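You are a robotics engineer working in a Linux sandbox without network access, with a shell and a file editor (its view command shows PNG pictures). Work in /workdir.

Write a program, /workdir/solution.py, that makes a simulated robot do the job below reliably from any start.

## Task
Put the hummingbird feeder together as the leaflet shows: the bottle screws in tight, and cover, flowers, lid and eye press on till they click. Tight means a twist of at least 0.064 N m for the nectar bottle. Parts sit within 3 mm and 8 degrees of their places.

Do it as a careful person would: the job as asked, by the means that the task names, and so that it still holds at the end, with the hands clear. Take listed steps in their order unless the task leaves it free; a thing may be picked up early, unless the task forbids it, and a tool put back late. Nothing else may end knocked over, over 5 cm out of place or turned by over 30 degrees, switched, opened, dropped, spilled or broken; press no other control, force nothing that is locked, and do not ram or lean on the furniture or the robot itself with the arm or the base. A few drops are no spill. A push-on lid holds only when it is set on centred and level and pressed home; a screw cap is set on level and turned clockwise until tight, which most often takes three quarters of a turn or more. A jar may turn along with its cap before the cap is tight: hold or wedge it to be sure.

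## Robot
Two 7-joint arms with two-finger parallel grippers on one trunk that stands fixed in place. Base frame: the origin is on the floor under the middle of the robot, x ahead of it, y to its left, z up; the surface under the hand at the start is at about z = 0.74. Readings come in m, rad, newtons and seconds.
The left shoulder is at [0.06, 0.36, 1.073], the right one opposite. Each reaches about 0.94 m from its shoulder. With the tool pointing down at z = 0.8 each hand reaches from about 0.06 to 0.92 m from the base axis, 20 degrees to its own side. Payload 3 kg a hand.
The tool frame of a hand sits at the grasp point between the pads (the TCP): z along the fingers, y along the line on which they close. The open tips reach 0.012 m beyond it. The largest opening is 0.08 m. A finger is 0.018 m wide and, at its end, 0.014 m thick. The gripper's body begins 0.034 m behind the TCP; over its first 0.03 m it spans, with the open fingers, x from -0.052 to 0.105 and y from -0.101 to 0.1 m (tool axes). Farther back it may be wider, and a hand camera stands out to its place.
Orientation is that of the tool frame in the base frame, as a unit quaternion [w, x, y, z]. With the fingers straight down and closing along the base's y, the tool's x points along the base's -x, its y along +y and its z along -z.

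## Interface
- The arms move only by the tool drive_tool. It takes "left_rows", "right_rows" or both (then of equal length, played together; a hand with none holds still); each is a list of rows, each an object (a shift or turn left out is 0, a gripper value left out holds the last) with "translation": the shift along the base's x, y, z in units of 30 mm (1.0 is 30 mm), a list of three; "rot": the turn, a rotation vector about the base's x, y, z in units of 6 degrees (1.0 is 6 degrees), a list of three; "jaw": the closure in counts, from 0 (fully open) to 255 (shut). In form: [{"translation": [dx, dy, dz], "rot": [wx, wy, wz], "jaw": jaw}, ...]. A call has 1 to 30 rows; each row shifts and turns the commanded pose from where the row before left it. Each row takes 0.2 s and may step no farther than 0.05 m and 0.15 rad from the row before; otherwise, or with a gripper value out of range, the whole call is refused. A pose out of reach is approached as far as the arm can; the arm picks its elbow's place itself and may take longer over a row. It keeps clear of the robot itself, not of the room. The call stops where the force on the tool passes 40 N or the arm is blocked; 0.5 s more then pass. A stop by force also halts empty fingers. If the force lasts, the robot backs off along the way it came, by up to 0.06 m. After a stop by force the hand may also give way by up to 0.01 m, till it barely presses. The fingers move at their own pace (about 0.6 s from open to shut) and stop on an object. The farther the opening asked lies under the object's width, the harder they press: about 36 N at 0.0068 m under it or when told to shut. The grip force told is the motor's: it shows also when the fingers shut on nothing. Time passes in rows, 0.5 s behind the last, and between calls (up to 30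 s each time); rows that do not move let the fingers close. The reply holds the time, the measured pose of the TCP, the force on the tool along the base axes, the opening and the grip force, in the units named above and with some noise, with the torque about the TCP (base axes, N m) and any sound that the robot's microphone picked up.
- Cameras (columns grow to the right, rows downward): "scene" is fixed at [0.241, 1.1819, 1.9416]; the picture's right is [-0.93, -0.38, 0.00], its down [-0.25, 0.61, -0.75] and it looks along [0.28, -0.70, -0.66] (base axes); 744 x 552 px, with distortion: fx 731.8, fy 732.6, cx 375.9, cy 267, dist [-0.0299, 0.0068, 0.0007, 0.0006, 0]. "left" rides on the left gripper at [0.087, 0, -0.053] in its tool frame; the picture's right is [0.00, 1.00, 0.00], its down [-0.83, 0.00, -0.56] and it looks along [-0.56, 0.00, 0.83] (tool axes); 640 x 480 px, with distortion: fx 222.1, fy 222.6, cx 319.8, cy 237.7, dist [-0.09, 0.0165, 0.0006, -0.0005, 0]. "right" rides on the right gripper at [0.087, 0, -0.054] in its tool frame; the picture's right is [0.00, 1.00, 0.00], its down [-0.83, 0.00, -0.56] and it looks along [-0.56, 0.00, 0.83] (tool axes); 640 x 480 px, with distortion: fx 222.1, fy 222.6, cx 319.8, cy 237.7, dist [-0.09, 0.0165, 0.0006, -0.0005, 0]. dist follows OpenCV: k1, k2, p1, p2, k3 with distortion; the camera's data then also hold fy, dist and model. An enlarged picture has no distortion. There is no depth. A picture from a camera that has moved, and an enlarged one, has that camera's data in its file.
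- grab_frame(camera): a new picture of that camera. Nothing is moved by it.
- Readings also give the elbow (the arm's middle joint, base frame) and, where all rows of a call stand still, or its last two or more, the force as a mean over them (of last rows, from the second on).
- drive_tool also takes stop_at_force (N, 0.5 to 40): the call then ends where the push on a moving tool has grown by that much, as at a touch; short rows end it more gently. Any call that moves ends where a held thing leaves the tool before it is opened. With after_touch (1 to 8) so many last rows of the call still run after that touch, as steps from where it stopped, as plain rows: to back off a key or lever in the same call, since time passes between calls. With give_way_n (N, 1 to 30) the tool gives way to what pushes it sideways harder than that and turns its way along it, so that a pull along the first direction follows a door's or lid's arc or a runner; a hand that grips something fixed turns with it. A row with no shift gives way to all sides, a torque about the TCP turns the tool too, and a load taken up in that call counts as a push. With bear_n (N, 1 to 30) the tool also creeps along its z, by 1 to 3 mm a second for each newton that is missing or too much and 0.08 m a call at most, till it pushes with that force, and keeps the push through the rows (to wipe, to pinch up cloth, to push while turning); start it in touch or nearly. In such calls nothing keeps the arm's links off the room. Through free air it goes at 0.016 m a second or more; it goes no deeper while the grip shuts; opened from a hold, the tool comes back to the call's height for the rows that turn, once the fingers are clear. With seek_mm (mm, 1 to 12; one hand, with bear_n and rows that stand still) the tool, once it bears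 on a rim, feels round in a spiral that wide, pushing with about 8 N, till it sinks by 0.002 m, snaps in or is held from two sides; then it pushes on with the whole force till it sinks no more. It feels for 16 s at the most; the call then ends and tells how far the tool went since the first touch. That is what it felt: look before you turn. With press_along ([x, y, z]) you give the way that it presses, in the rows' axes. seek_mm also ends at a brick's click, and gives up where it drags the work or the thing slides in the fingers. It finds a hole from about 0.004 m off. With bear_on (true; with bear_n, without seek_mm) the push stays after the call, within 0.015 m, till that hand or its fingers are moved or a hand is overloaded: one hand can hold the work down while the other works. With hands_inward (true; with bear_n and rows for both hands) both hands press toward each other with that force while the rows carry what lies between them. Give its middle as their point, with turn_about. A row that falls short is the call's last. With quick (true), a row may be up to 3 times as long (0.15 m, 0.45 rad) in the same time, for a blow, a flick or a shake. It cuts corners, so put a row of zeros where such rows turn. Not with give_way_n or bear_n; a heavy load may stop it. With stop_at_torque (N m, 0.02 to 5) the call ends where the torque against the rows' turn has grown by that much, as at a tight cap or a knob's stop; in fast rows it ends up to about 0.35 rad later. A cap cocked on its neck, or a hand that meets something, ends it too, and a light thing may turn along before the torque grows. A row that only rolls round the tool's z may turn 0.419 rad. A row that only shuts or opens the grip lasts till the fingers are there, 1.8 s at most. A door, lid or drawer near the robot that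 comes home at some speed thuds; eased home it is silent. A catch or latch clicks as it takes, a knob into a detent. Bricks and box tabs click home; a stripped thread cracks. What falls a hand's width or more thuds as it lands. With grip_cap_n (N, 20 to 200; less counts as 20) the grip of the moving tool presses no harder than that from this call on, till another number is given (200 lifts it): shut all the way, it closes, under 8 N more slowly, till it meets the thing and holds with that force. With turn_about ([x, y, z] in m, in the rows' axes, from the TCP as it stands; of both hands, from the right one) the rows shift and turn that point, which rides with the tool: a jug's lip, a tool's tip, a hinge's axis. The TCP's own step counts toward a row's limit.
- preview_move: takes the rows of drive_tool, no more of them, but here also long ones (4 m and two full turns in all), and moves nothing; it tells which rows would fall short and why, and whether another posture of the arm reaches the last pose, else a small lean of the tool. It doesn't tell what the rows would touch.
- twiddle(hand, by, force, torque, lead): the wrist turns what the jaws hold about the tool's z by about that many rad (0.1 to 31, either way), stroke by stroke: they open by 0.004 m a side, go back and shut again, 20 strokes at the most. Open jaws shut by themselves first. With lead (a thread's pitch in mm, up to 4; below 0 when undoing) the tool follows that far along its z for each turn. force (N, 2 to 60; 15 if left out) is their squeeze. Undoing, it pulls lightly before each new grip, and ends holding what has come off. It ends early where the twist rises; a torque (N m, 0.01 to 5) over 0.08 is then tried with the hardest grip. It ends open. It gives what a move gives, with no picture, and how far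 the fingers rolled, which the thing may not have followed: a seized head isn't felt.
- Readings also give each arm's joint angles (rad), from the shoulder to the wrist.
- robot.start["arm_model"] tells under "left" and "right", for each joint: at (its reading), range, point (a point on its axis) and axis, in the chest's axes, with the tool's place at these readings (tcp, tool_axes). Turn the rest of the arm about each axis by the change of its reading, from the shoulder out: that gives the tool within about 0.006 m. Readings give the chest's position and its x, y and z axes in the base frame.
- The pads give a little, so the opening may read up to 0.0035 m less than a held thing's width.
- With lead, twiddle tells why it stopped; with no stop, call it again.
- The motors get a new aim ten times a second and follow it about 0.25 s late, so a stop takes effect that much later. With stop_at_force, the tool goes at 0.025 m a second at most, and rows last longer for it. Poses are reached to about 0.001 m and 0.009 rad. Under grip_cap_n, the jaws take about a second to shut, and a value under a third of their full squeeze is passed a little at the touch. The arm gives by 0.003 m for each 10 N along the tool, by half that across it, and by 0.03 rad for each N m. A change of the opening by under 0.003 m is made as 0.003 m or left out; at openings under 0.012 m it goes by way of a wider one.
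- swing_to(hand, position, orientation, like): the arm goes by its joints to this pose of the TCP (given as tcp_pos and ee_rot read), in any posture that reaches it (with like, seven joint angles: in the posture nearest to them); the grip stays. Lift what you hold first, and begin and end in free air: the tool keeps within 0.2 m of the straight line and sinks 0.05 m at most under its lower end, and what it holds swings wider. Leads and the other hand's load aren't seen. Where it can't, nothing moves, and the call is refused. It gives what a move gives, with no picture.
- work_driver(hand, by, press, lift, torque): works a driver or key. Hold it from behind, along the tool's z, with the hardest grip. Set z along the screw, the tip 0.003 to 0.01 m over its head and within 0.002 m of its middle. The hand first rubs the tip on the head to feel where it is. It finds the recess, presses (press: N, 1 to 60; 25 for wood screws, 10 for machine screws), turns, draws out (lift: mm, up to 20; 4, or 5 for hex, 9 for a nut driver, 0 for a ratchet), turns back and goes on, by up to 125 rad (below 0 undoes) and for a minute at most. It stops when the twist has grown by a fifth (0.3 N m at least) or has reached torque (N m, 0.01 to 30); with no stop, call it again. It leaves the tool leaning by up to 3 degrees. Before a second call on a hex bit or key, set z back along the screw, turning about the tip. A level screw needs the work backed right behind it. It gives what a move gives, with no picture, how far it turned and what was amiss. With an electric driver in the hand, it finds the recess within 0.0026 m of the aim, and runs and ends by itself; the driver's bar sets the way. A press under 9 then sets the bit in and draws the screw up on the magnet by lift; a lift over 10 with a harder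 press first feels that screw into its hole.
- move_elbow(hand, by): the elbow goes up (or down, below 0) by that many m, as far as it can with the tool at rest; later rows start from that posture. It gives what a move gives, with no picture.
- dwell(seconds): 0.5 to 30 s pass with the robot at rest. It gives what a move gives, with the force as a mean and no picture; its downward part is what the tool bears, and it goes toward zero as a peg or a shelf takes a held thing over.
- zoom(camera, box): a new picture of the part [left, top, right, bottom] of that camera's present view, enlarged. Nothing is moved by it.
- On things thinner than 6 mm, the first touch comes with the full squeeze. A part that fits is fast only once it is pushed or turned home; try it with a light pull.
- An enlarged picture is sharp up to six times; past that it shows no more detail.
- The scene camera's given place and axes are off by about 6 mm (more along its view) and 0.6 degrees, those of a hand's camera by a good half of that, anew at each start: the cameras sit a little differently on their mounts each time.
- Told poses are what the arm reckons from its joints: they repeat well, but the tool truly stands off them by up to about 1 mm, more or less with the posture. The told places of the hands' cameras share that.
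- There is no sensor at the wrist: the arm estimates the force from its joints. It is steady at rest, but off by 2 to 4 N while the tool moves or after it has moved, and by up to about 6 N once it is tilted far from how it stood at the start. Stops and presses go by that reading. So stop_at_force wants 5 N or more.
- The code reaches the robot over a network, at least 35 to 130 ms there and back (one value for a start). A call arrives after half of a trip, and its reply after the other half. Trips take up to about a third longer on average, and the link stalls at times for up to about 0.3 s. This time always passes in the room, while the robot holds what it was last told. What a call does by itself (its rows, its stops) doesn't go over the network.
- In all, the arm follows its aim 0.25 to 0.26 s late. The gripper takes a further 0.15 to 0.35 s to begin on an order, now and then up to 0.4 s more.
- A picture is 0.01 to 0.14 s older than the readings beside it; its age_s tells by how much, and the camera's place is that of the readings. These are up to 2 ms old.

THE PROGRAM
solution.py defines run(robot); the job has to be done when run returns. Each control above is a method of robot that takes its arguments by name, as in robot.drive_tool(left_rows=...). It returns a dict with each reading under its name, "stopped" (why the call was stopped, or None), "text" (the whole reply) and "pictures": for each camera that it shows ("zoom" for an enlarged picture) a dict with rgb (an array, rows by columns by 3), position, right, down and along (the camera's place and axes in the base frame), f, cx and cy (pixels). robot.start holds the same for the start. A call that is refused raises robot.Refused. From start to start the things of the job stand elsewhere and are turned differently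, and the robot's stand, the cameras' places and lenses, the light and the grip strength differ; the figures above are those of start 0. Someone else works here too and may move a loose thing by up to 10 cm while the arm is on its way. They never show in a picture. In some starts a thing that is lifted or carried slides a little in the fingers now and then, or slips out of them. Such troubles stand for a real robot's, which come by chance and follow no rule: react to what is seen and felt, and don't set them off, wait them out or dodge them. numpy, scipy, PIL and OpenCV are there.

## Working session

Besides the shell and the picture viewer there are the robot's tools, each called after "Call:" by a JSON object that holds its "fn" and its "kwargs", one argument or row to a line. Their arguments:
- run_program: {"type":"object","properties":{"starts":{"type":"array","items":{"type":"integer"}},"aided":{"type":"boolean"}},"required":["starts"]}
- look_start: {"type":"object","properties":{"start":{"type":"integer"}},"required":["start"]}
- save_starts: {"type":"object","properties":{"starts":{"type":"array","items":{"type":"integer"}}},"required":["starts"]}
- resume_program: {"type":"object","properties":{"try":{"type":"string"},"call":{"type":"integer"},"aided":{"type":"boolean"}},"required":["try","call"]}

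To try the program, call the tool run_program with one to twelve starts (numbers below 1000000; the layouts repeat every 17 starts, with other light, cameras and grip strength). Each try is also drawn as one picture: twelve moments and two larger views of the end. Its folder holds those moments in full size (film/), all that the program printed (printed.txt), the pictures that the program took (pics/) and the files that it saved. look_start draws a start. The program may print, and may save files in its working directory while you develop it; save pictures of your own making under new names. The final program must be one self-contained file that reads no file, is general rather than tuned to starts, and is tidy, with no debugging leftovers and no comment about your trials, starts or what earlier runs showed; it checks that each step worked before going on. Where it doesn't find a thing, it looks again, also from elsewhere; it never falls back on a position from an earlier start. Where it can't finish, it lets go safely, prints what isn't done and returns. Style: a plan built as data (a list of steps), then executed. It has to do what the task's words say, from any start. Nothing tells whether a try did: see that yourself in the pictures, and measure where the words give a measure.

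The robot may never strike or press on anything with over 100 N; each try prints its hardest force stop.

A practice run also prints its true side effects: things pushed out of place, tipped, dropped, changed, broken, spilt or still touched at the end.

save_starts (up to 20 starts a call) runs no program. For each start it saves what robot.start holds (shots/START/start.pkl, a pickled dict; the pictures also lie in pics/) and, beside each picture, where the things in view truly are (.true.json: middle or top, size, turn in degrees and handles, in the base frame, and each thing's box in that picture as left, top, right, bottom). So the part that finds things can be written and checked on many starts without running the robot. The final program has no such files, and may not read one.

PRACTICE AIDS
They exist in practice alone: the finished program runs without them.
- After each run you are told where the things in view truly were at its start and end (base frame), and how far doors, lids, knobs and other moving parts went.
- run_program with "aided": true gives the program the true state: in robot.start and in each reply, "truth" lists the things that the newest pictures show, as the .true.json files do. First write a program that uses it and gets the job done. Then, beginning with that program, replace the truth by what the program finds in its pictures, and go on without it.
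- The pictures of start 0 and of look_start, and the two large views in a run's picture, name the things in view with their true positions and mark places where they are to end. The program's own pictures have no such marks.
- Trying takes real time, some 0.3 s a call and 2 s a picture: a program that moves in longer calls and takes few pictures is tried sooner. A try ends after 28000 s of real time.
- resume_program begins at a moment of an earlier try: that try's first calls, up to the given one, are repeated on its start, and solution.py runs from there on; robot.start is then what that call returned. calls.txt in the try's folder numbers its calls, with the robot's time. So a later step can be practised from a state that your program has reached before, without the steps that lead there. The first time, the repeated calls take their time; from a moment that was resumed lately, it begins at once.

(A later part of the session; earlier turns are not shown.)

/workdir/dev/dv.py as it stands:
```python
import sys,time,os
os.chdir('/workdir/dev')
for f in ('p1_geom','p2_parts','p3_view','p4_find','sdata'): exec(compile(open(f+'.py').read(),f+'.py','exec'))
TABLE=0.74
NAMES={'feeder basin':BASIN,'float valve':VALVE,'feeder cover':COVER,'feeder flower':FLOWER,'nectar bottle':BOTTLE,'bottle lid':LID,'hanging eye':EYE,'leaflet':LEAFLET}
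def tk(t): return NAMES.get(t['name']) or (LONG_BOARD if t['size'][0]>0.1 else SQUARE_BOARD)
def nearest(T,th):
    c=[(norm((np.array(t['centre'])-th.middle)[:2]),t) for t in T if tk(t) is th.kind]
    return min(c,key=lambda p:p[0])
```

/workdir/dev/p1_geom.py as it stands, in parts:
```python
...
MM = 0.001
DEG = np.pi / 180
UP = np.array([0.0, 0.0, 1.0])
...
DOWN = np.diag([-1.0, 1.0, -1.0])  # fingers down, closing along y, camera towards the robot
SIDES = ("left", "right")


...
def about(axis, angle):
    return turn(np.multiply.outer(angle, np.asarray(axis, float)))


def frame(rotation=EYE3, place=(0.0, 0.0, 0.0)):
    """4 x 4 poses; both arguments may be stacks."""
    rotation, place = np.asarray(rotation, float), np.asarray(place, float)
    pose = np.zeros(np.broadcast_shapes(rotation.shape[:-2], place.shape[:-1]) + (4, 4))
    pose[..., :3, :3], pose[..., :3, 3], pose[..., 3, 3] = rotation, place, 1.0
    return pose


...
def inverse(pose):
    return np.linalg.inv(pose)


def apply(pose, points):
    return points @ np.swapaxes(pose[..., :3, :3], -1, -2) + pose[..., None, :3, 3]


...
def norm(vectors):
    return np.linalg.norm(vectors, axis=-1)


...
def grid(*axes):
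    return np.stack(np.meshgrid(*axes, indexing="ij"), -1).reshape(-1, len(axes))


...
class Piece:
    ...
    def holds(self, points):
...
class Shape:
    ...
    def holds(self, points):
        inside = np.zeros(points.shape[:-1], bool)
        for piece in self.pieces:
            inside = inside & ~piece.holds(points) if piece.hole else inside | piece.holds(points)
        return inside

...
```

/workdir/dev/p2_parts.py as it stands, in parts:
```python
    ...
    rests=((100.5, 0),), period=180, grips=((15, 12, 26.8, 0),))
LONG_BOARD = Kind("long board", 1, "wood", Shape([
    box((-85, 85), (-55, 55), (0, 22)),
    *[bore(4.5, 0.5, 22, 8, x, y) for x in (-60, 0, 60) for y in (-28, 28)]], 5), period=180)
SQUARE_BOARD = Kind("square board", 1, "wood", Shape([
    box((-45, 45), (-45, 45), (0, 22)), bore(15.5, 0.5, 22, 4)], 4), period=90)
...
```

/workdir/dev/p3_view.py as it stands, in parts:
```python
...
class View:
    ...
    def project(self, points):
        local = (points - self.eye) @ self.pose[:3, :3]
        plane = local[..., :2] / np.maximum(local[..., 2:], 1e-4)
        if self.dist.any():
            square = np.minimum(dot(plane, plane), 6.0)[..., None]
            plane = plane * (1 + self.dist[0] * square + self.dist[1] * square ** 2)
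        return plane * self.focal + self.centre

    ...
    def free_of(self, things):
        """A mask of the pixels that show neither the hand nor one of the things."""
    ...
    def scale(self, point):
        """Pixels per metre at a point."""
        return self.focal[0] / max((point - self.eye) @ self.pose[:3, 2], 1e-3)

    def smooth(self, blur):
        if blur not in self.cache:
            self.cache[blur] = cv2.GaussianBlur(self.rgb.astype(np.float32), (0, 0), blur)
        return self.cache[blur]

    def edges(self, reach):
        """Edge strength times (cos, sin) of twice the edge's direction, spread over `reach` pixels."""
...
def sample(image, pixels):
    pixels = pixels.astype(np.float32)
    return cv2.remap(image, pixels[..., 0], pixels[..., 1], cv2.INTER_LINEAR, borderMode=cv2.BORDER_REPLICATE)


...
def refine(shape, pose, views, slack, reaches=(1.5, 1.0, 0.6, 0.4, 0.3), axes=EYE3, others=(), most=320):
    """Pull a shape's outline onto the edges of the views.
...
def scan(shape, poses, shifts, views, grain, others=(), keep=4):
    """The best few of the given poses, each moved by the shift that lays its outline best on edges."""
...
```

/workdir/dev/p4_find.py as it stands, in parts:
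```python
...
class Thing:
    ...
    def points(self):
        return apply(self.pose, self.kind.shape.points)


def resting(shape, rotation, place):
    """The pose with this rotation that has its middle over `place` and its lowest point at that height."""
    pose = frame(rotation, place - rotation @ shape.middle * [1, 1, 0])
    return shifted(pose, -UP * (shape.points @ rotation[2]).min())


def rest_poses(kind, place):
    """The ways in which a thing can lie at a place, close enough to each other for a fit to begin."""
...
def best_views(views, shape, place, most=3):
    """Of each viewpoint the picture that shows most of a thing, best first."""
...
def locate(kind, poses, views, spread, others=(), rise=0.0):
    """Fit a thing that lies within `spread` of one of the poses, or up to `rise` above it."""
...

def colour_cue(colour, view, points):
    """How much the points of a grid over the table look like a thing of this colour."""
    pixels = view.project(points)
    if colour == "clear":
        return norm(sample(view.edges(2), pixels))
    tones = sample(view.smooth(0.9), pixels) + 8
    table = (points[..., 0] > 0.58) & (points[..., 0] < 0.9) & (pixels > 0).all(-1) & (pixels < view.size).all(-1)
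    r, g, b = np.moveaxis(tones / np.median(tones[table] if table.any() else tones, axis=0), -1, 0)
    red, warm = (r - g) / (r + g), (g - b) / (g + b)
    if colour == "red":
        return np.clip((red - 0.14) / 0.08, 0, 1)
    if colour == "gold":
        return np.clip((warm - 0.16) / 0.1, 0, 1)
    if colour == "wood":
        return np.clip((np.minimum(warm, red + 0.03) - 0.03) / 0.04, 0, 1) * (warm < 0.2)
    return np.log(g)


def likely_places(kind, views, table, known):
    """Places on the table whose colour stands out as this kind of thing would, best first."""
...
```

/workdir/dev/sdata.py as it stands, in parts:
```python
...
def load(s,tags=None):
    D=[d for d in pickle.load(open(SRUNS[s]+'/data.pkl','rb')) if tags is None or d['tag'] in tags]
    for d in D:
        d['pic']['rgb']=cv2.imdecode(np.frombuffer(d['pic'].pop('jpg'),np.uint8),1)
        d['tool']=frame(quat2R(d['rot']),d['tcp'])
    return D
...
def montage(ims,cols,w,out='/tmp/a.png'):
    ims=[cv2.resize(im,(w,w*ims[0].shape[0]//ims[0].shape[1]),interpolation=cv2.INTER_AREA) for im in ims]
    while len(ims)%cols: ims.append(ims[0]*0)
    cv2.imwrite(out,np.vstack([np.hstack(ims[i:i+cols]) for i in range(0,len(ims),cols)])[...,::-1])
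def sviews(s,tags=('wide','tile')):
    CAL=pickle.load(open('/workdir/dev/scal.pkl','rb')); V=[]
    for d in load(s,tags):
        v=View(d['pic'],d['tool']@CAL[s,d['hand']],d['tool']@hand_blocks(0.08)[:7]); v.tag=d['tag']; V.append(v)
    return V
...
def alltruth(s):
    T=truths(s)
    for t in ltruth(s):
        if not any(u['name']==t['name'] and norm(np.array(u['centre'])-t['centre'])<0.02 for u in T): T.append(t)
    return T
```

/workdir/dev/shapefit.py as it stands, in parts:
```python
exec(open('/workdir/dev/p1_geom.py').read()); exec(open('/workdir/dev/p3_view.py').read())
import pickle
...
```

```bash
cd /workdir/dev; python - <<'E'
s=open('p4_find.py').read()
s=s.replace('''def resting(shape''','''class Relief:
    """The height of the things over each spot of the table, and the room that points have over it."""

    CELL = 1.5 * MM
    CORNER = np.array([0.3, -0.9])
    SIZE = np.array([660, 1200])
    MARGINS = np.array([0, 1.5, 3, 4.5, 6, 9, 12, 18, 27]) * MM

    def __init__(self, things):
        self.heights = np.zeros(self.SIZE, np.float32)
        self.grown = {}
        for thing in things:
            skin = apply(thing.pose, thing.kind.shape.skin)
            np.maximum.at(self.heights, self.cells(skin), skin[:, 2].astype(np.float32))
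        self.heights = cv2.morphologyEx(self.heights, cv2.MORPH_CLOSE, np.ones((2, 2)))

    def cells(self, points):
        index = np.clip(((points[..., :2] - self.CORNER) / self.CELL).astype(int), 0, self.SIZE - 1)
        return index[..., 0], index[..., 1]

    def height(self, points, margin=0.0):
        """The height of the highest thing within the margin of each point; 0 over the bare table."""
        cells = round(margin / self.CELL)
        if cells not in self.grown:
            disc = cv2.getStructuringElement(cv2.MORPH_ELLIPSE, (2 * cells + 1,) * 2)
            self.grown[cells] = cv2.dilate(self.heights, disc)
        return self.grown[cells][self.cells(points)]

    def room(self, points):
        """The distance that each set of points (along the last axis but one) keeps from the things."""
        room = np.full(points.shape[:-1], self.MARGINS[-1])
        close = np.ones(room.shape, bool)
        for margin, less in zip(self.MARGINS[::-1], [*self.MARGINS[-2::-1], -MM]):
            close[close] = points[close][:, 2] < self.height(points[close], margin) + margin
            room[close] = less
        return room.min(-1)


def resting(shape''')
s+='''

def clash(thing, others):
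    """Whether a thing would take up room that another one has."""
    shape = thing.kind.shape
    inner = shape.middle + 0.7 * (shape.skin[::len(shape.skin) // 300] - shape.middle)
    return any(other.kind.shape.holds(apply(inverse(other.pose) @ thing.pose, inner)).mean() > 0.08
               for other in others if norm(other.middle - thing.middle) < shape.radius + other.kind.shape.radius)


def screens(things, place):
    """The (shape, pose) of the things that may hide something at this place."""
    return [(thing.kind.shape, thing.pose) for thing in things
            if thing.kind is not LEAFLET and norm(thing.middle - place) < thing.kind.shape.radius + 0.1]


def find_leaflet(views, table):
    shifts = grid(np.arange(-0.12, 0.121, 0.008), np.arange(-0.056, 0.057, 0.008), [0])
    matches = [refine(LEAFLET.shape, pose, views, (15, 15, 1, 0.2, 0.2, 5), (10, 7, 4, 2, 1))
               for y in np.arange(-0.4, 0.41, 0.1)
               for pose in scan(LEAFLET.shape, frame(about(UP, np.arange(-24, 25, 4) * DEG), (0.98, y, table)),
                                shifts, views, 8 * MM, keep=1)]
    best = max(matches, key=lambda match: match.support)
    return Thing(LEAFLET, best.pose, best.support)


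def candidates(kinds, views, table, known, tries):
    """Fits of these kinds of thing, all of one colour, at the places that look most like them."""
    relief = Relief(known)
    for place in likely_places(kinds[0], views, table, known)[:tries]:
        floor = np.array([*place[:2], table])
        if relief.height(floor) > table + 0.012:
            continue
        fits = [locate(kind, list(rest_poses(kind, floor)), best_views(views, kind.shape, floor),
                       0.45 * kind.shape.radius, screens(known, floor)) for kind in kinds]
        fits = [fit for fit in fits if not clash(fit, known)]
        if fits:
            yield sorted(fits, key=lambda fit: -fit.support)
'''
open('p4_find.py','w').write(s)
E
cat > f3.py <<'E'
exec(open('/workdir/dev/dv.py').read())
for s in [int(a) for a in sys.argv[1:]] or sorted(SRUNS):
    V=sviews(s); T=alltruth(s); t0=time.time()
    W=[v for v in V if v.tag=='wide']
    known=[find_leaflet(W,TABLE)]
    print('==',s,end=' ')
    for kind,n in ((BASIN,3),(COVER,3),(LONG_BOARD,3),(SQUARE_BOARD,4),(LID,11),(EYE,5),(BOTTLE,16)):
        res=[f[0] for f in candidates([kind],V,TABLE,known,n)]
        best=max(res,key=lambda t:t.support); d,t=nearest(T,best)
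        bad=[th.support for th in res if norm(th.middle-best.middle)>0.008]
        print(f"{kind.name[:4]} {d*1000:.0f} {best.support:.2f}/{max(bad,default=0):.2f} {np.degrees(best.tilt):.0f}",end=' | ')
        known.append(best)
    print(f'{time.time()-t0:.0f}s',flush=True)
    pickle.dump([(k.kind.name,k.pose,k.support) for k in known],open(f'/tmp/known{s}.pkl','wb'))
E
(python f3.py 0 1 19 20 21 22 23 24 25 > /tmp/o1 2>&1 &  python f3.py 26 27 28 29 30 31 32 33 > /tmp/o2 2>&1; wait; cat /tmp/o1 /tmp/o2)
```

```text
== 0 basi 1 0.81/0.18 0 | cove 1 0.82/0.33 0 | long 0 0.64/0.42 0 | squa 0 0.76/0.36 0 | lid 2 0.83/0.35 2 | hang 1 0.60/0.40 103 | bott 284 0.66/0.64 93 | 19s
== 1 basi 1 0.66/0.17 0 | cove 2 0.83/0.12 0 | long 1 0.68/0.38 0 | squa 1 0.71/0.31 0 | lid 1 0.90/0.37 1 | hang 1 0.78/0.35 99 | bott 755 0.63/0.60 91 | 16s
== 19 basi 1 0.83/0.14 0 | cove 1 0.70/0.35 0 | long 0 0.67/0.46 0 | squa 1 0.79/0.42 0 | lid 1 0.81/0.36 2 | hang 3 0.66/0.37 104 | bott 1 0.74/0.60 91 | 17s
== 20 basi 1 0.76/0.18 0 | cove 2 0.82/0.34 0 | long 0 0.61/0.33 0 | squa 1 0.82/0.35 0 | lid 1 0.84/0.41 1 | hang 1 0.81/0.35 99 | bott 562 0.78/0.66 88 | 17s
== 21 basi 1 0.83/0.18 0 | cove 0 0.78/0.13 0 | long 0 0.75/0.72 0 | squa 0 0.82/0.68 0 | lid 0 0.86/0.43 1 | hang 1 0.77/0.36 100 | bott 1 0.61/0.60 89 | 18s
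== 22 basi 1 0.77/0.13 0 | cove 0 0.74/0.08 0 | long 1 0.74/0.43 0 | squa 1 0.82/0.32 0 | lid 0 0.84/0.34 0 | hang 0 0.72/0.36 100 | bott 387 0.76/0.71 85 | 17s
== 23 basi 1 0.79/0.16 0 | cove 1 0.77/0.14 0 | long 0 0.67/0.41 0 | squa 0 0.85/0.32 0 | lid 1 0.81/0.30 1 | hang 1 0.67/0.36 100 | bott 327 0.72/0.71 93 | 17s
== 24 basi 1 0.85/0.18 0 | cove 2 0.84/0.25 0 | long 0 0.68/0.56 0 | squa 1 0.69/0.59 0 | lid 2 0.88/0.47 1 | hang 1 0.71/0.40 101 | bott 709 0.59/0.54 91 | 16s
== 25 basi 2 0.80/0.16 0 | cove 1 0.78/0.09 0 | long 0 0.67/0.43 0 | squa 1 0.78/0.31 0 | lid 0 0.90/0.38 0 | hang 1 0.67/0.37 100 | bott 1 0.67/0.55 90 | 15s
== 26 basi 1 0.71/0.16 0 | cove 1 0.75/0.11 0 | long 1 0.67/0.42 0 | squa 661 0.80/0.74 0 | lid 2 0.86/0.36 1 | hang 2 0.81/0.34 101 | bott 544 0.82/0.59 85 | 17s
== 27 basi 1 0.73/0.16 0 | cove 1 0.76/0.13 0 | long 1 0.62/0.42 0 | squa 1 0.71/0.33 0 | lid 1 0.80/0.32 1 | hang 1 0.74/0.34 100 | bott 467 0.78/0.59 89 | 18s
== 28 basi 1 0.73/0.21 0 | cove 0 0.83/0.11 0 | long 1 0.73/0.45 0 | squa 2 0.86/0.34 0 | lid 0 0.89/0.44 0 | hang 2 0.60/0.34 100 | bott 886 0.66/0.56 91 | 17s
== 29 basi 1 0.81/0.18 0 | cove 0 0.82/0.09 0 | long 0 0.70/0.56 0 | squa 670 0.39/0.27 0 | lid 1 0.86/0.39 6 | hang 0 0.73/0.35 98 | bott 1 0.63/0.41 90 | 16s
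== 30 basi 1 0.78/0.15 0 | cove 1 0.78/0.09 0 | long 612 0.72/0.70 0 | squa 1 0.84/0.38 0 | lid 1 0.84/0.36 1 | hang 1 0.73/0.39 101 | bott 763 0.80/0.60 84 | 17s
== 31 basi 1 0.76/0.21 0 | cove 1 0.83/0.31 0 | long 0 0.65/0.46 0 | squa 0 0.83/0.32 0 | lid 0 0.89/0.45 1 | hang 0 0.69/0.36 99 | bott 674 0.61/0.56 88 | 16s
== 32 basi 1 0.83/0.16 0 | cove 2 0.77/0.34 0 | long 0 0.76/0.50 0 | squa 0 0.89/0.41 0 | lid 2 0.89/0.47 0 | hang 0 0.69/0.38 99 | bott 483 0.61/0.58 90 | 17s
== 33 basi 0 0.77/0.18 0 | cove 1 0.75/0.31 0 | long 0 0.71/0.43 0 | squa 1 0.81/0.36 0 | lid 1 0.85/0.46 2 | hang 1 0.71/0.39 100 | bott 1 0.62/0.61 90 | 19s
```

```bash
cd /workdir/dev; cat > f4.py <<'E'
exec(open('/workdir/dev/dv.py').read())
KN={k.name:k for k in (BASIN,COVER,VALVE,FLOWER,BOTTLE,LID,EYE,LONG_BOARD,SQUARE_BOARD,LEAFLET)}
ims=[]
for s in [int(a) for a in sys.argv[1:]]:
    W=sviews(s,('wide',)); cell=2.5*MM
    xs, ys = np.arange(1.0,0.42, -cell), np.arange(0.7,-0.7, -cell)
    P=grid(xs,ys,[TABLE]).reshape(len(xs),len(ys),3)
    tot=np.zeros(P.shape,np.float32); w=np.full(P.shape[:2],1e-3)
    for v in W:
        px=v.project(P); ins=((px>0)&(px<v.size-1)).all(-1)*sample(v.free_of([]),px)
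        tot+=sample(v.smooth(0.9),px)*ins[...,None]; w+=ins
    im=np.ascontiguousarray((tot/w[...,None]).astype(np.uint8))
    for n,p,su in pickle.load(open(f'/tmp/known{s}.pkl','rb')):
        if n in('bottle','long board','square board'):
            q=apply(p,KN[n].shape.points); u=np.stack([(0.7-q[:,1])/cell,(1.0-q[:,0])/cell],1).astype(np.int32)
            cv2.polylines(im,[cv2.convexHull(u)],True,(0,255,0),1)
    cv2.putText(im,str(s),(5,20),0,.6,(255,255,0),2); ims.append(im)
montage(ims,2,700)
E
python f4.py 0 1 20 26 27 28 29 30
```

```text
(no output)
```

View /tmp/a.png

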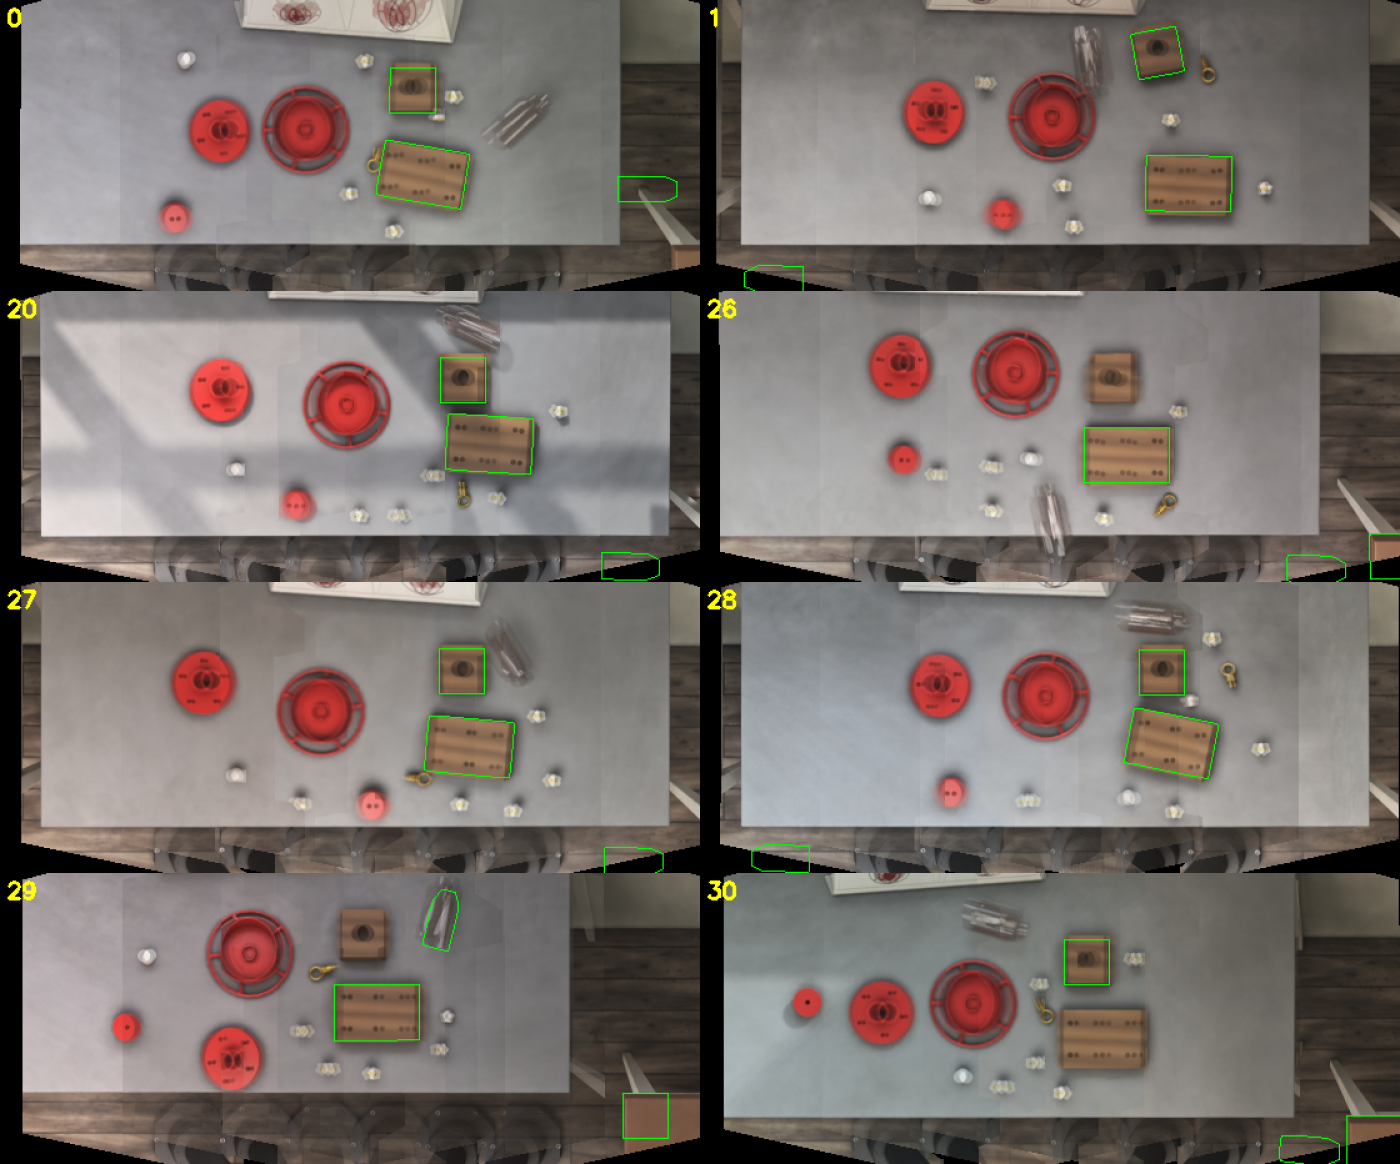

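```bash
cd /workdir/dev; python - <<'E'
s=open('p4_find.py').read()
a=s.index('def colour_cue'); b=s.index('def clash')
s=s[:a]+'''class Overview:
    """Wide pictures of the table laid on one grid, to tell where its edges are and where things may be."""

    CELL = 2.5 * MM
    XS, YS = np.arange(0.42, 1.02, CELL), np.arange(-0.72, 0.72, CELL)

    def __init__(self, views):
        self.views = views
        tone, seen = self.blend(lambda view, pixels, free: np.log(sample(view.smooth(0.9), pixels)[..., 1] + 8), 0)
        tone = np.ma.masked_where(seen < 0.5, tone)
        rise = np.ma.median((np.roll(tone, -2, 0) - np.roll(tone, 2, 0))[:, np.abs(self.YS) < 0.35], 1)
        near = self.XS[np.where(self.XS < 0.65, rise.filled(0), 0)[2:].argmax() + 2]
        rows = (self.XS > near + 0.02) & (self.XS < near + 0.3)
        rise = np.ma.median((np.roll(tone, -2, 1) - np.roll(tone, 2, 1))[rows], 0).filled(0)
        sides = []
        for sign in (-1, 1):
            step = np.where((sign * self.YS > 0.3) & (sign * self.YS < 0.66), -sign * rise, 0)
            sides.append(self.YS[step.argmax()] if step.max() > 0.25 else sign * 0.64)
        self.low, self.high = np.array([near, sides[0]]), np.array([self.XS[-1], sides[1]])

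    def inset(self, points):
        """How far points lie inside the table's edges."""
        return np.minimum(points[..., :2] - self.low, self.high - points[..., :2]).min(-1)

    def points(self, height):
        return grid(self.XS, self.YS, [TABLE + height]).reshape(len(self.XS), len(self.YS), 3)

    def blend(self, cue, height, masked=()):
        points = self.points(height)
        total, count = np.zeros(points.shape[:2]), np.full(points.shape[:2], 1e-3)
        for view in self.views:
            pixels = view.project(points)
            inside = ((pixels > 0) & (pixels < view.size - 1)).all(-1)
            total += cue(view, pixels, inside) * inside * sample(view.free_of(masked), pixels)
            count += inside * sample(view.free_of(()), pixels)
        return total / count, count

    def likely_places(self, kind, known):
        """Places whose colour stands out as this kind of thing would, best first."""
        size = 0.4 * min(kind.shape.radius, 0.075) / self.CELL
        points = self.points(0.016)
        inset = self.inset(points)

        def cue(view, pixels, inside):
            if kind.colour == "clear":
                return norm(sample(view.edges(2), pixels)) * (inset > 0.012)
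            tones = sample(view.smooth(0.9), pixels) + 8
            bare = inside & (inset > 0.01)
            r, g, b = np.moveaxis(tones / np.median(tones[bare] if bare.any() else tones[0], axis=0), -1, 0)
            red, warm = (r - g) / (r + g), (g - b) / (g + b)
            if kind.colour == "white":
                grey = bare * (red < 0.03) * (warm < 0.03) * 1.0
                around = cv2.GaussianBlur(g * grey, (0, 0), 3 * size) / (cv2.GaussianBlur(grey, (0, 0), 3 * size) + 1e-6)
                return np.clip(np.log(g / (around + 0.01)), 0, 0.4) * (red < 0.1) * (inset > 0) * (around > 0)
            return (inset > -0.01) * np.clip({"red": (red - 0.14) / 0.08, "gold": (warm - 0.16) / 0.1,
                                              "wood": (np.minimum(warm, red + 0.03) - 0.03) / 0.04 * (warm < 0.2)
                                              }[kind.colour], 0, 1)

        masked = [thing for thing in known if kind.colour == "clear" or thing.kind is LEAFLET]
        likeness = self.blend(cue, 0.016, masked)[0]
        score = cv2.GaussianBlur(likeness, (0, 0), size) - 0.6 * cv2.GaussianBlur(likeness, (0, 0), 2 * size)
        peaks = (score >= cv2.dilate(score, np.ones((2 * round(size) + 1,) * 2))) & (score > 0.01) & (inset > -0.01)
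        return points[peaks][np.argsort(-score[peaks])]


'''+s[b:]
s=s.replace('''def candidates(kinds, views, table, known, tries):''','''def candidates(kinds, overview, views, known, tries):''')
s=s.replace("likely_places(kinds[0], views, table, known)[:tries]","overview.likely_places(kinds[0], known)[:tries]")
s=s.replace("floor = np.array([*place[:2], table])","floor = np.array([*place[:2], TABLE])").replace("> table + 0.012","> TABLE + 0.012")
s=s.replace("def find_leaflet(views, table):","def find_leaflet(views):").replace("(0.98, y, table)","(0.98, y, TABLE)")
s=s.replace("if not clash(fit, known)]","if not clash(fit, known) and overview.inset(fit.middle) > -0.005]")
open('p4_find.py','w').write(s)
s=open('p1_geom.py').read()
s=s.replace('SIDES = ("left", "right")','SIDES = ("left", "right")\nTABLE = 0.74')
open('p1_geom.py','w').write(s)
E
cat > f3.py <<'E'
exec(open('/workdir/dev/dv.py').read())
for s in [int(a) for a in sys.argv[1:]] or sorted(SRUNS):
    V=sviews(s); T=alltruth(s); t0=time.time()
    W=[v for v in V if v.tag=='wide']; O=Overview(W)
    known=[find_leaflet(W)]
    print('==',s,O.low.round(3),O.high[1].round(2),end=' ')
    for kind,n in ((BASIN,3),(COVER,3),(LONG_BOARD,3),(SQUARE_BOARD,4),(LID,11),(EYE,5),(BOTTLE,8)):
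        res=[f[0] for f in candidates([kind],O,V,known,n)]
        best=max(res,key=lambda t:t.support); d,t=nearest(T,best) if any(tk(t) is kind for t in T) else (-1,0)
        bad=[th.support for th in res if norm(th.middle-best.middle)>0.008]
        print(f"{kind.name[:4]} {d*1000:.0f} #{res.index(best)} {best.support:.2f}/{max(bad,default=0):.2f} {np.degrees(best.tilt):.0f}",end=' | ')
        known.append(best)
    print(f'{time.time()-t0:.0f}s',flush=True)
    pickle.dump([(k.kind.name,k.pose,k.support) for k in known],open(f'/tmp/known{s}.pkl','wb'))
    out=[]
    for i,f in enumerate(candidates([FLOWER,VALVE],O,V,known,14)):
        th=f[0]; c=[(norm((np.array(t['centre'])-th.middle)[:2]),t) for t in T if tk(t) in (FLOWER,VALVE)]; d,t=min(c,key=lambda p:p[0])
        if d<0.008: out.append(f"{i}:{'ok' if tk(t) is th.kind and abs(np.degrees(th.tilt)-t['tilt'])<12 else 'WRONG'+t['name'][-5:]+str(t['tilt'])} {th.kind.name[-5]}{np.degrees(th.tilt):.0f} {d*1000:.0f} {th.support:.2f}/{f[-1].support:.2f}")
        else: out.append(f'x{th.support:.2f}')
    print('    ',' | '.join(out),flush=True)
E
(python f3.py 0 1 19 20 21 22 23 24 25 > /tmp/o1 2>&1 &  python f3.py 26 27 28 29 30 31 32 33 > /tmp/o2 2>&1; wait; cat /tmp/o1 /tmp/o2)
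```

```text
== 0 [ 0.513 -0.54 ] 0.64 basi 1 #0 0.81/0.18 0 | cove 1 #0 0.82/0.33 0 | long 0 #0 0.64/0.29 0 | squa 0 #0 0.76/0.00 0 | lid 2 #0 0.83/0.35 2 | hang 1 #0 0.60/0.40 103 | bott 1 #0 0.64/0.28 90 | 16s
     0:ok v1 1 0.95/0.38 | 1:ok l1 1 0.87/0.52 | 2:ok l2 0 0.80/0.54 | 3:ok l1 1 0.75/0.53 | 4:ok l3 0 0.75/0.57 | 5:ok l86 0 0.67/0.55 | x0.26
== 1 [ 0.51  -0.635] 0.62 basi 1 #0 0.66/0.17 0 | cove 2 #0 0.83/0.34 0 | long 1 #0 0.68/0.27 0 | squa 1 #0 0.71/0.00 0 | lid 1 #0 0.90/0.37 1 | hang 1 #0 0.78/0.35 99 | bott 1 #0 0.60/0.27 90 | 13s
     0:WRONGvalve0 v179 1 0.92/0.38 | 1:ok l1 2 0.86/0.55 | 2:ok l1 1 0.81/0.58 | 3:ok l1 1 0.82/0.48 | 4:ok l52 1 0.80/0.60 | 5:ok l1 1 0.87/0.53 | x0.47
== 19 [ 0.513 -0.638] 0.62 basi 1 #0 0.83/0.13 0 | cove 1 #0 0.70/0.35 0 | long 1 #0 0.67/0.34 0 | squa 1 #0 0.79/0.00 0 | lid 1 #0 0.80/0.42 2 | hang 3 #0 0.66/0.37 104 | bott 1 #0 0.74/0.27 91 | 15s
     0:ok v0 1 0.91/0.41 | 1:ok l1 1 0.80/0.59 | 2:ok l1 1 0.90/0.60 | 3:ok l1 1 0.89/0.62 | 4:ok l0 0 0.88/0.49 | 5:ok l1 1 0.84/0.49 | x0.30
== 20 [ 0.51  -0.638] 0.62 basi 1 #1 0.76/0.18 0 | cove 2 #0 0.82/0.34 0 | long 0 #0 0.61/0.33 0 | squa 1 #0 0.82/0.00 0 | lid 1 #0 0.84/0.40 1 | hang 1 #0 0.81/0.35 99 | bott 2 #0 0.67/0.28 90 | 16s
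     0:ok v0 1 0.96/0.39 | 1:ok l1 1 0.88/0.62 | 2:ok l2 1 0.71/0.53 | 3:ok l1 0 0.72/0.55 | 4:ok l1 1 0.78/0.50 | 5:ok l1 1 0.86/0.63 | x0.19
== 21 [ 0.51 -0.49] 0.64 basi 1 #0 0.83/0.18 0 | cove 0 #0 0.78/0.13 0 | long 0 #0 0.74/0.35 0 | squa 0 #0 0.82/0.00 0 | lid 0 #0 0.86/0.43 1 | hang 1 #0 0.77/0.35 100 | bott 33 #0 0.29/0.26 92 | 16s
     0:ok l0 1 0.86/0.61 | 1:ok l1 1 0.90/0.60 | 2:ok l1 1 0.88/0.58 | 3:ok l2 1 0.79/0.57 | 4:ok l1 0 0.82/0.62 | 5:ok v0 0 0.92/0.35 | x0.55
== 22 [ 0.51  -0.538] 0.64 basi 1 #0 0.77/0.13 0 | cove 0 #0 0.74/0.08 0 | long 1 #0 0.74/0.28 0 | squa 1 #0 0.83/0.00 0 | lid 0 #0 0.84/0.34 0 | hang 0 #0 0.72/0.36 100 | bott 0 #0 0.64/0.28 90 | 16s
     0:WRONGvalve0 v180 0 0.94/0.39 | 1:ok l4 1 0.82/0.61 | 2:ok l2 1 0.87/0.54 | 3:ok l1 1 0.82/0.60 | 4:ok l3 1 0.82/0.50 | 5:ok l179 0 0.67/0.66
== 23 [ 0.513 -0.538] 0.64 basi 1 #0 0.79/0.16 0 | cove 1 #0 0.77/0.14 0 | long 0 #0 0.67/0.37 0 | squa 0 #0 0.85/0.00 0 | lid 1 #0 0.81/0.34 1 | hang 1 #0 0.67/0.36 100 | bott 1 #0 0.57/0.27 90 | 15s
     0:ok v1 0 0.91/0.42 | 1:ok l4 0 0.83/0.60 | 2:ok l3 1 0.82/0.53 | 3:ok l2 1 0.82/0.62 | 4:ok l2 1 0.84/0.59 | 5:ok l4 1 0.80/0.60
== 24 [ 0.51  -0.438] 0.64 basi 1 #0 0.85/0.18 0 | cove 2 #0 0.84/0.25 0 | long 0 #0 0.68/0.30 0 | squa 1 #0 0.69/0.00 0 | lid 2 #0 0.88/0.47 1 | hang 1 #0 0.71/0.40 101 | bott 22 #1 0.46/0.44 94 | 14s
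     0:ok v0 1 0.94/0.45 | 1:ok l5 1 0.79/0.50 | 2:ok l1 1 0.93/0.50 | 3:ok l0 0 0.89/0.61 | 4:ok l1 1 0.84/0.63 | 5:ok l53 0 0.85/0.57 | x0.31
== 25 [ 0.51  -0.638] 0.61 basi 2 #0 0.80/0.15 0 | cove 1 #0 0.77/0.38 0 | long 1 #0 0.62/0.31 0 | squa 1 #0 0.77/0.00 0 | lid 0 #0 0.90/0.39 0 | hang 1 #0 0.68/0.37 100 | bott 1 #0 0.67/0.39 90 | 13s
     0:ok l1 1 0.90/0.56 | 1:ok v0 1 0.93/0.34 | 2:WRONGlower180 l10 1 0.65/0.62 | 3:ok l2 1 0.89/0.51 | 4:ok l1 1 0.85/0.57 | 5:ok l1 0 0.85/0.56
== 26 [ 0.51  -0.538] 0.64 basi 1 #1 0.71/0.16 0 | cove 1 #0 0.74/0.11 0 | long 1 #0 0.67/0.31 0 | squa 1 #0 0.74/0.00 0 | lid 2 #0 0.86/0.34 1 | hang 2 #0 0.81/0.38 101 | bott 2 #0 0.59/0.26 90 | 15s
     0:ok l2 2 0.87/0.58 | 1:ok v1 1 0.76/0.42 | 2:ok l2 2 0.77/0.59 | 3:ok l2 1 0.87/0.53 | 4:ok l2 2 0.79/0.54 | 5:ok l2 1 0.74/0.53
== 27 [ 0.51  -0.638] 0.62 basi 1 #0 0.73/0.16 0 | cove 1 #0 0.76/0.13 0 | long 1 #0 0.58/0.25 0 | squa 1 #0 0.71/0.00 0 | lid 1 #0 0.80/0.32 1 | hang 1 #0 0.74/0.36 100 | bott 2 #0 0.50/0.24 90 | 15s
     0:ok l1 1 0.82/0.55 | 1:ok v0 1 0.93/0.37 | 2:ok l0 2 0.88/0.46 | 3:ok l1 1 0.87/0.51 | 4:ok l1 2 0.84/0.57 | 5:ok l1 1 0.81/0.59
== 28 [ 0.51  -0.638] 0.62 basi 1 #0 0.74/0.21 0 | cove 0 #0 0.83/0.11 0 | long 2 #0 0.62/0.38 0 | squa 2 #0 0.86/0.38 0 | lid 0 #0 0.88/0.42 0 | hang 2 #0 0.60/0.34 100 | bott 25 #0 0.39/0.26 95 | 15s
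     0:ok l2 3 0.84/0.63 | 1:ok l178 1 0.57/0.52 | 2:ok l2 2 0.85/0.53 | 3:WRONGvalve0 v179 1 0.92/0.39 | 4:ok l2 1 0.89/0.55 | 5:ok l1 0 0.84/0.61
== 29 [ 0.56  -0.438] 0.64 basi 1 #0 0.81/0.18 0 | cove 0 #0 0.82/0.09 0 | long 0 #0 0.70/0.33 0 | squa 1 #0 0.80/0.00 0 | lid 1 #0 0.86/0.39 6 | hang 0 #0 0.73/0.35 98 | bott 1 #0 0.63/0.30 90 | 15s
     0:ok v1 1 0.93/0.37 | 1:ok l1 1 0.85/0.61 | 2:ok l1 0 0.89/0.64 | 3:ok l0 0 0.91/0.52 | 4:ok l1 1 0.87/0.62 | 5:WRONGlower180 v2 2 0.57/0.54
== 30 [ 0.513 -0.488] 0.64 basi 1 #0 0.78/0.15 0 | cove 1 #0 0.78/0.09 0 | long 1 #0 0.73/0.35 0 | squa 1 #0 0.84/0.00 0 | lid 1 #0 0.84/0.36 1 | hang 1 #0 0.76/0.33 100 | bott 19 #0 0.44/0.26 95 | 16s
     0:ok v0 1 0.93/0.35 | 1:ok l3 1 0.90/0.50 | 2:ok l1 1 0.88/0.62 | 3:ok l1 1 0.85/0.60 | 4:ok l1 1 0.90/0.51 | 5:ok l1 1 0.85/0.60
== 31 [ 0.51  -0.643] 0.61 basi 1 #0 0.76/0.21 0 | cove 1 #0 0.83/0.31 0 | long 0 #0 0.65/0.32 0 | squa 0 #0 0.83/0.36 0 | lid 0 #0 0.89/0.45 1 | hang 1 #0 0.69/0.36 98 | bott 1 #0 0.55/0.29 90 | 14s
     0:ok v0 2 0.97/0.41 | 1:ok l1 1 0.84/0.51 | 2:ok l2 1 0.85/0.46 | 3:ok l1 1 0.80/0.50 | 4:ok l2 0 0.84/0.59 | 5:ok l1 1 0.90/0.61 | x0.44
== 32 [ 0.51 -0.54] 0.64 basi 1 #0 0.83/0.16 0 | cove 2 #0 0.77/0.34 0 | long 0 #0 0.76/0.40 0 | squa 0 #0 0.89/0.00 0 | lid 2 #0 0.89/0.48 0 | hang 0 #0 0.69/0.38 99 | bott 2 #0 0.54/0.28 96 | 14s
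     0:ok v0 1 0.94/0.37 | 1:ok l2 2 0.87/0.65 | 2:ok l1 0 0.88/0.53 | 3:ok l1 0 0.91/0.57 | 4:ok l1 1 0.90/0.60 | 5:ok l1 1 0.90/0.57
== 33 [ 0.513 -0.538] 0.64 basi 0 #1 0.77/0.18 0 | cove 1 #0 0.75/0.31 0 | long 0 #0 0.65/0.36 0 | squa 1 #0 0.81/0.00 0 | lid 1 #0 0.85/0.46 2 | hang 1 #0 0.71/0.39 100 | bott 1 #0 0.62/0.31 90 | 16s
     0:ok l3 0 0.82/0.59 | 1:ok l0 1 0.86/0.52 | 2:ok l2 1 0.82/0.61 | 3:ok v1 1 0.91/0.33 | 4:ok l55 0 0.74/0.57 | 5:ok l1 0 0.86/0.54 | x0.35 | x0.25
```

```bash
cd /workdir/dev; cat > f5.py <<'E'
exec(open('/workdir/dev/dv.py').read())
KN={k.name:k for k in (BASIN,COVER,VALVE,FLOWER,BOTTLE,LID,EYE,LONG_BOARD,SQUARE_BOARD,LEAFLET)}
def loc2(kind,poses,views,spread,others,grain,keep):
    shape=kind.shape
    steps = np.linspace(-spread, spread, 2 * round(spread / grain) + 1)
    shifts = grid(steps, steps, [0])
    reaches = [max(grain / MM * share, 0.3) for share in (1.3, 0.9, 0.6, 0.35, 0.2)]
    ms = [refine(shape, pose, views, (5, 5, 1.5, .5, .5, 10), reaches, others=others) for pose in scan(shape, poses, shifts, views, grain, others,keep=keep)]
    i=int(np.argmax([m.support for m in ms])); return Thing(kind,ms[i].pose,ms[i].support),i
for s in [int(a) for a in sys.argv[1:]] or sorted(SRUNS):
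    V=sviews(s); T=alltruth(s); W=[v for v in V if v.tag=='wide']; O=Overview(W)
    known=[Thing(KN[n],p,su) for n,p,su in pickle.load(open(f'/tmp/known{s}.pkl','rb')) if n!='bottle']
    p=O.likely_places(BOTTLE,known)[0]; p[2]=TABLE
    t=[t for t in T if tk(t) is BOTTLE][0]
    print(s,'peak off',round(norm((p-t['centre'])[:2])*1000),end=' ')
    for grain,keep,sp in ((4.5,8,.06),(3,8,.06),(2,8,.06)):
        t0=time.time()
        th,i=loc2(BOTTLE,list(rest_poses(BOTTLE,p)),best_views(V,BOTTLE.shape,p),sp,screens(known,p),grain*MM,keep)
        print(f'| {nearest(T,th)[0]*1000:.1f} {th.support:.2f} #{i} {time.time()-t0:.1f}s',end=' ')
    print(flush=True)
E
(python f5.py 0 1 19 20 21 22 23 24 25 > /tmp/o1 2>&1 &  python f5.py 26 27 28 29 30 31 32 33 > /tmp/o2 2>&1; wait; cat /tmp/o1 /tmp/o2)
```

```text
0 peak off 10 | 0.8 0.64 #4 1.0s | 0.8 0.63 #2 2.0s | 0.8 0.64 #1 8.4s 
1 peak off 28 | 1.3 0.60 #0 1.0s | 1.1 0.60 #0 2.2s | 1.3 0.60 #0 7.1s 
19 peak off 12 | 1.0 0.73 #1 1.1s | 1.1 0.73 #0 2.9s | 1.0 0.73 #1 6.8s 
20 peak off 12 | 1.9 0.67 #0 0.9s | 1.9 0.67 #0 1.9s | 1.9 0.67 #0 5.6s 
21 peak off 13 | 0.5 0.57 #4 1.0s | 0.4 0.57 #5 1.8s | 0.4 0.57 #5 6.9s 
22 peak off 11 | 44.0 0.23 #4 1.1s | 0.4 0.65 #6 1.8s | 0.4 0.65 #0 7.6s 
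23 peak off 1 | 66.0 0.22 #4 0.9s | 56.9 0.32 #6 1.1s | 57.3 0.32 #6 4.8s 
24 peak off 16 | 7.6 0.44 #0 1.7s | 19.1 0.44 #6 3.4s | 18.4 0.44 #5 7.4s 
25 peak off 15 | 1.0 0.67 #0 1.1s | 1.1 0.68 #4 2.1s | 1.1 0.68 #4 4.7s 
26 peak off 1 | 2.2 0.59 #1 0.9s | 2.2 0.60 #0 1.9s | 2.3 0.60 #0 8.0s 
27 peak off 9 | 1.9 0.51 #7 1.0s | 1.9 0.51 #0 1.7s | 1.9 0.51 #0 5.8s 
28 peak off 19 | 79.4 0.29 #3 1.3s | 2.1 0.54 #0 1.9s | 2.1 0.55 #0 6.7s 
29 peak off 9 | 1.2 0.63 #1 1.7s | 1.2 0.62 #1 2.4s | 1.2 0.63 #0 6.3s 
30 peak off 21 | 1.6 0.59 #5 1.3s | 1.6 0.59 #1 2.3s | 1.7 0.59 #0 8.3s 
31 peak off 5 | 0.7 0.55 #0 1.0s | 0.4 0.56 #0 2.3s | 0.5 0.57 #0 7.8s 
32 peak off 9 | 38.3 0.31 #5 0.6s | 38.3 0.31 #5 1.5s | 0.4 0.66 #3 2.6s 
33 peak off 15 | 1.3 0.62 #1 1.2s | 1.4 0.62 #2 2.4s | 1.4 0.62 #0 6.9s 
```

```bash
cd /workdir/dev; cat > f6.py <<'E'
exec(open('/workdir/dev/dv.py').read())
KN={k.name:k for k in (BASIN,COVER,VALVE,FLOWER,BOTTLE,LID,EYE,LONG_BOARD,SQUARE_BOARD,LEAFLET)}
ims=[]
for s in (23,24,22,28):
    V=sviews(s); T=alltruth(s); t=[t for t in T if tk(t) is BOTTLE][0]; p=np.array(t['centre'])
    for v in best_views(V,BOTTLE.shape,p):
        c=v.project(p); h=0.085*v.scale(p)
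        M=np.array([[2*h/400,0,c[0]-h],[0,2*h/400,c[1]-h]])
        im=cv2.warpAffine(v.rgb,M,(400,400),flags=cv2.WARP_INVERSE_MAP|cv2.INTER_CUBIC); cv2.putText(im,f'{s} {v.tag} {v.scale(p)/1000:.1f}',(5,20),0,.6,(255,255,0),2); ims.append(im)
    while len(ims)%3: ims.append(ims[0]*0)
montage(ims,6,266)
E
python f6.py
```

```text
(no output)
```

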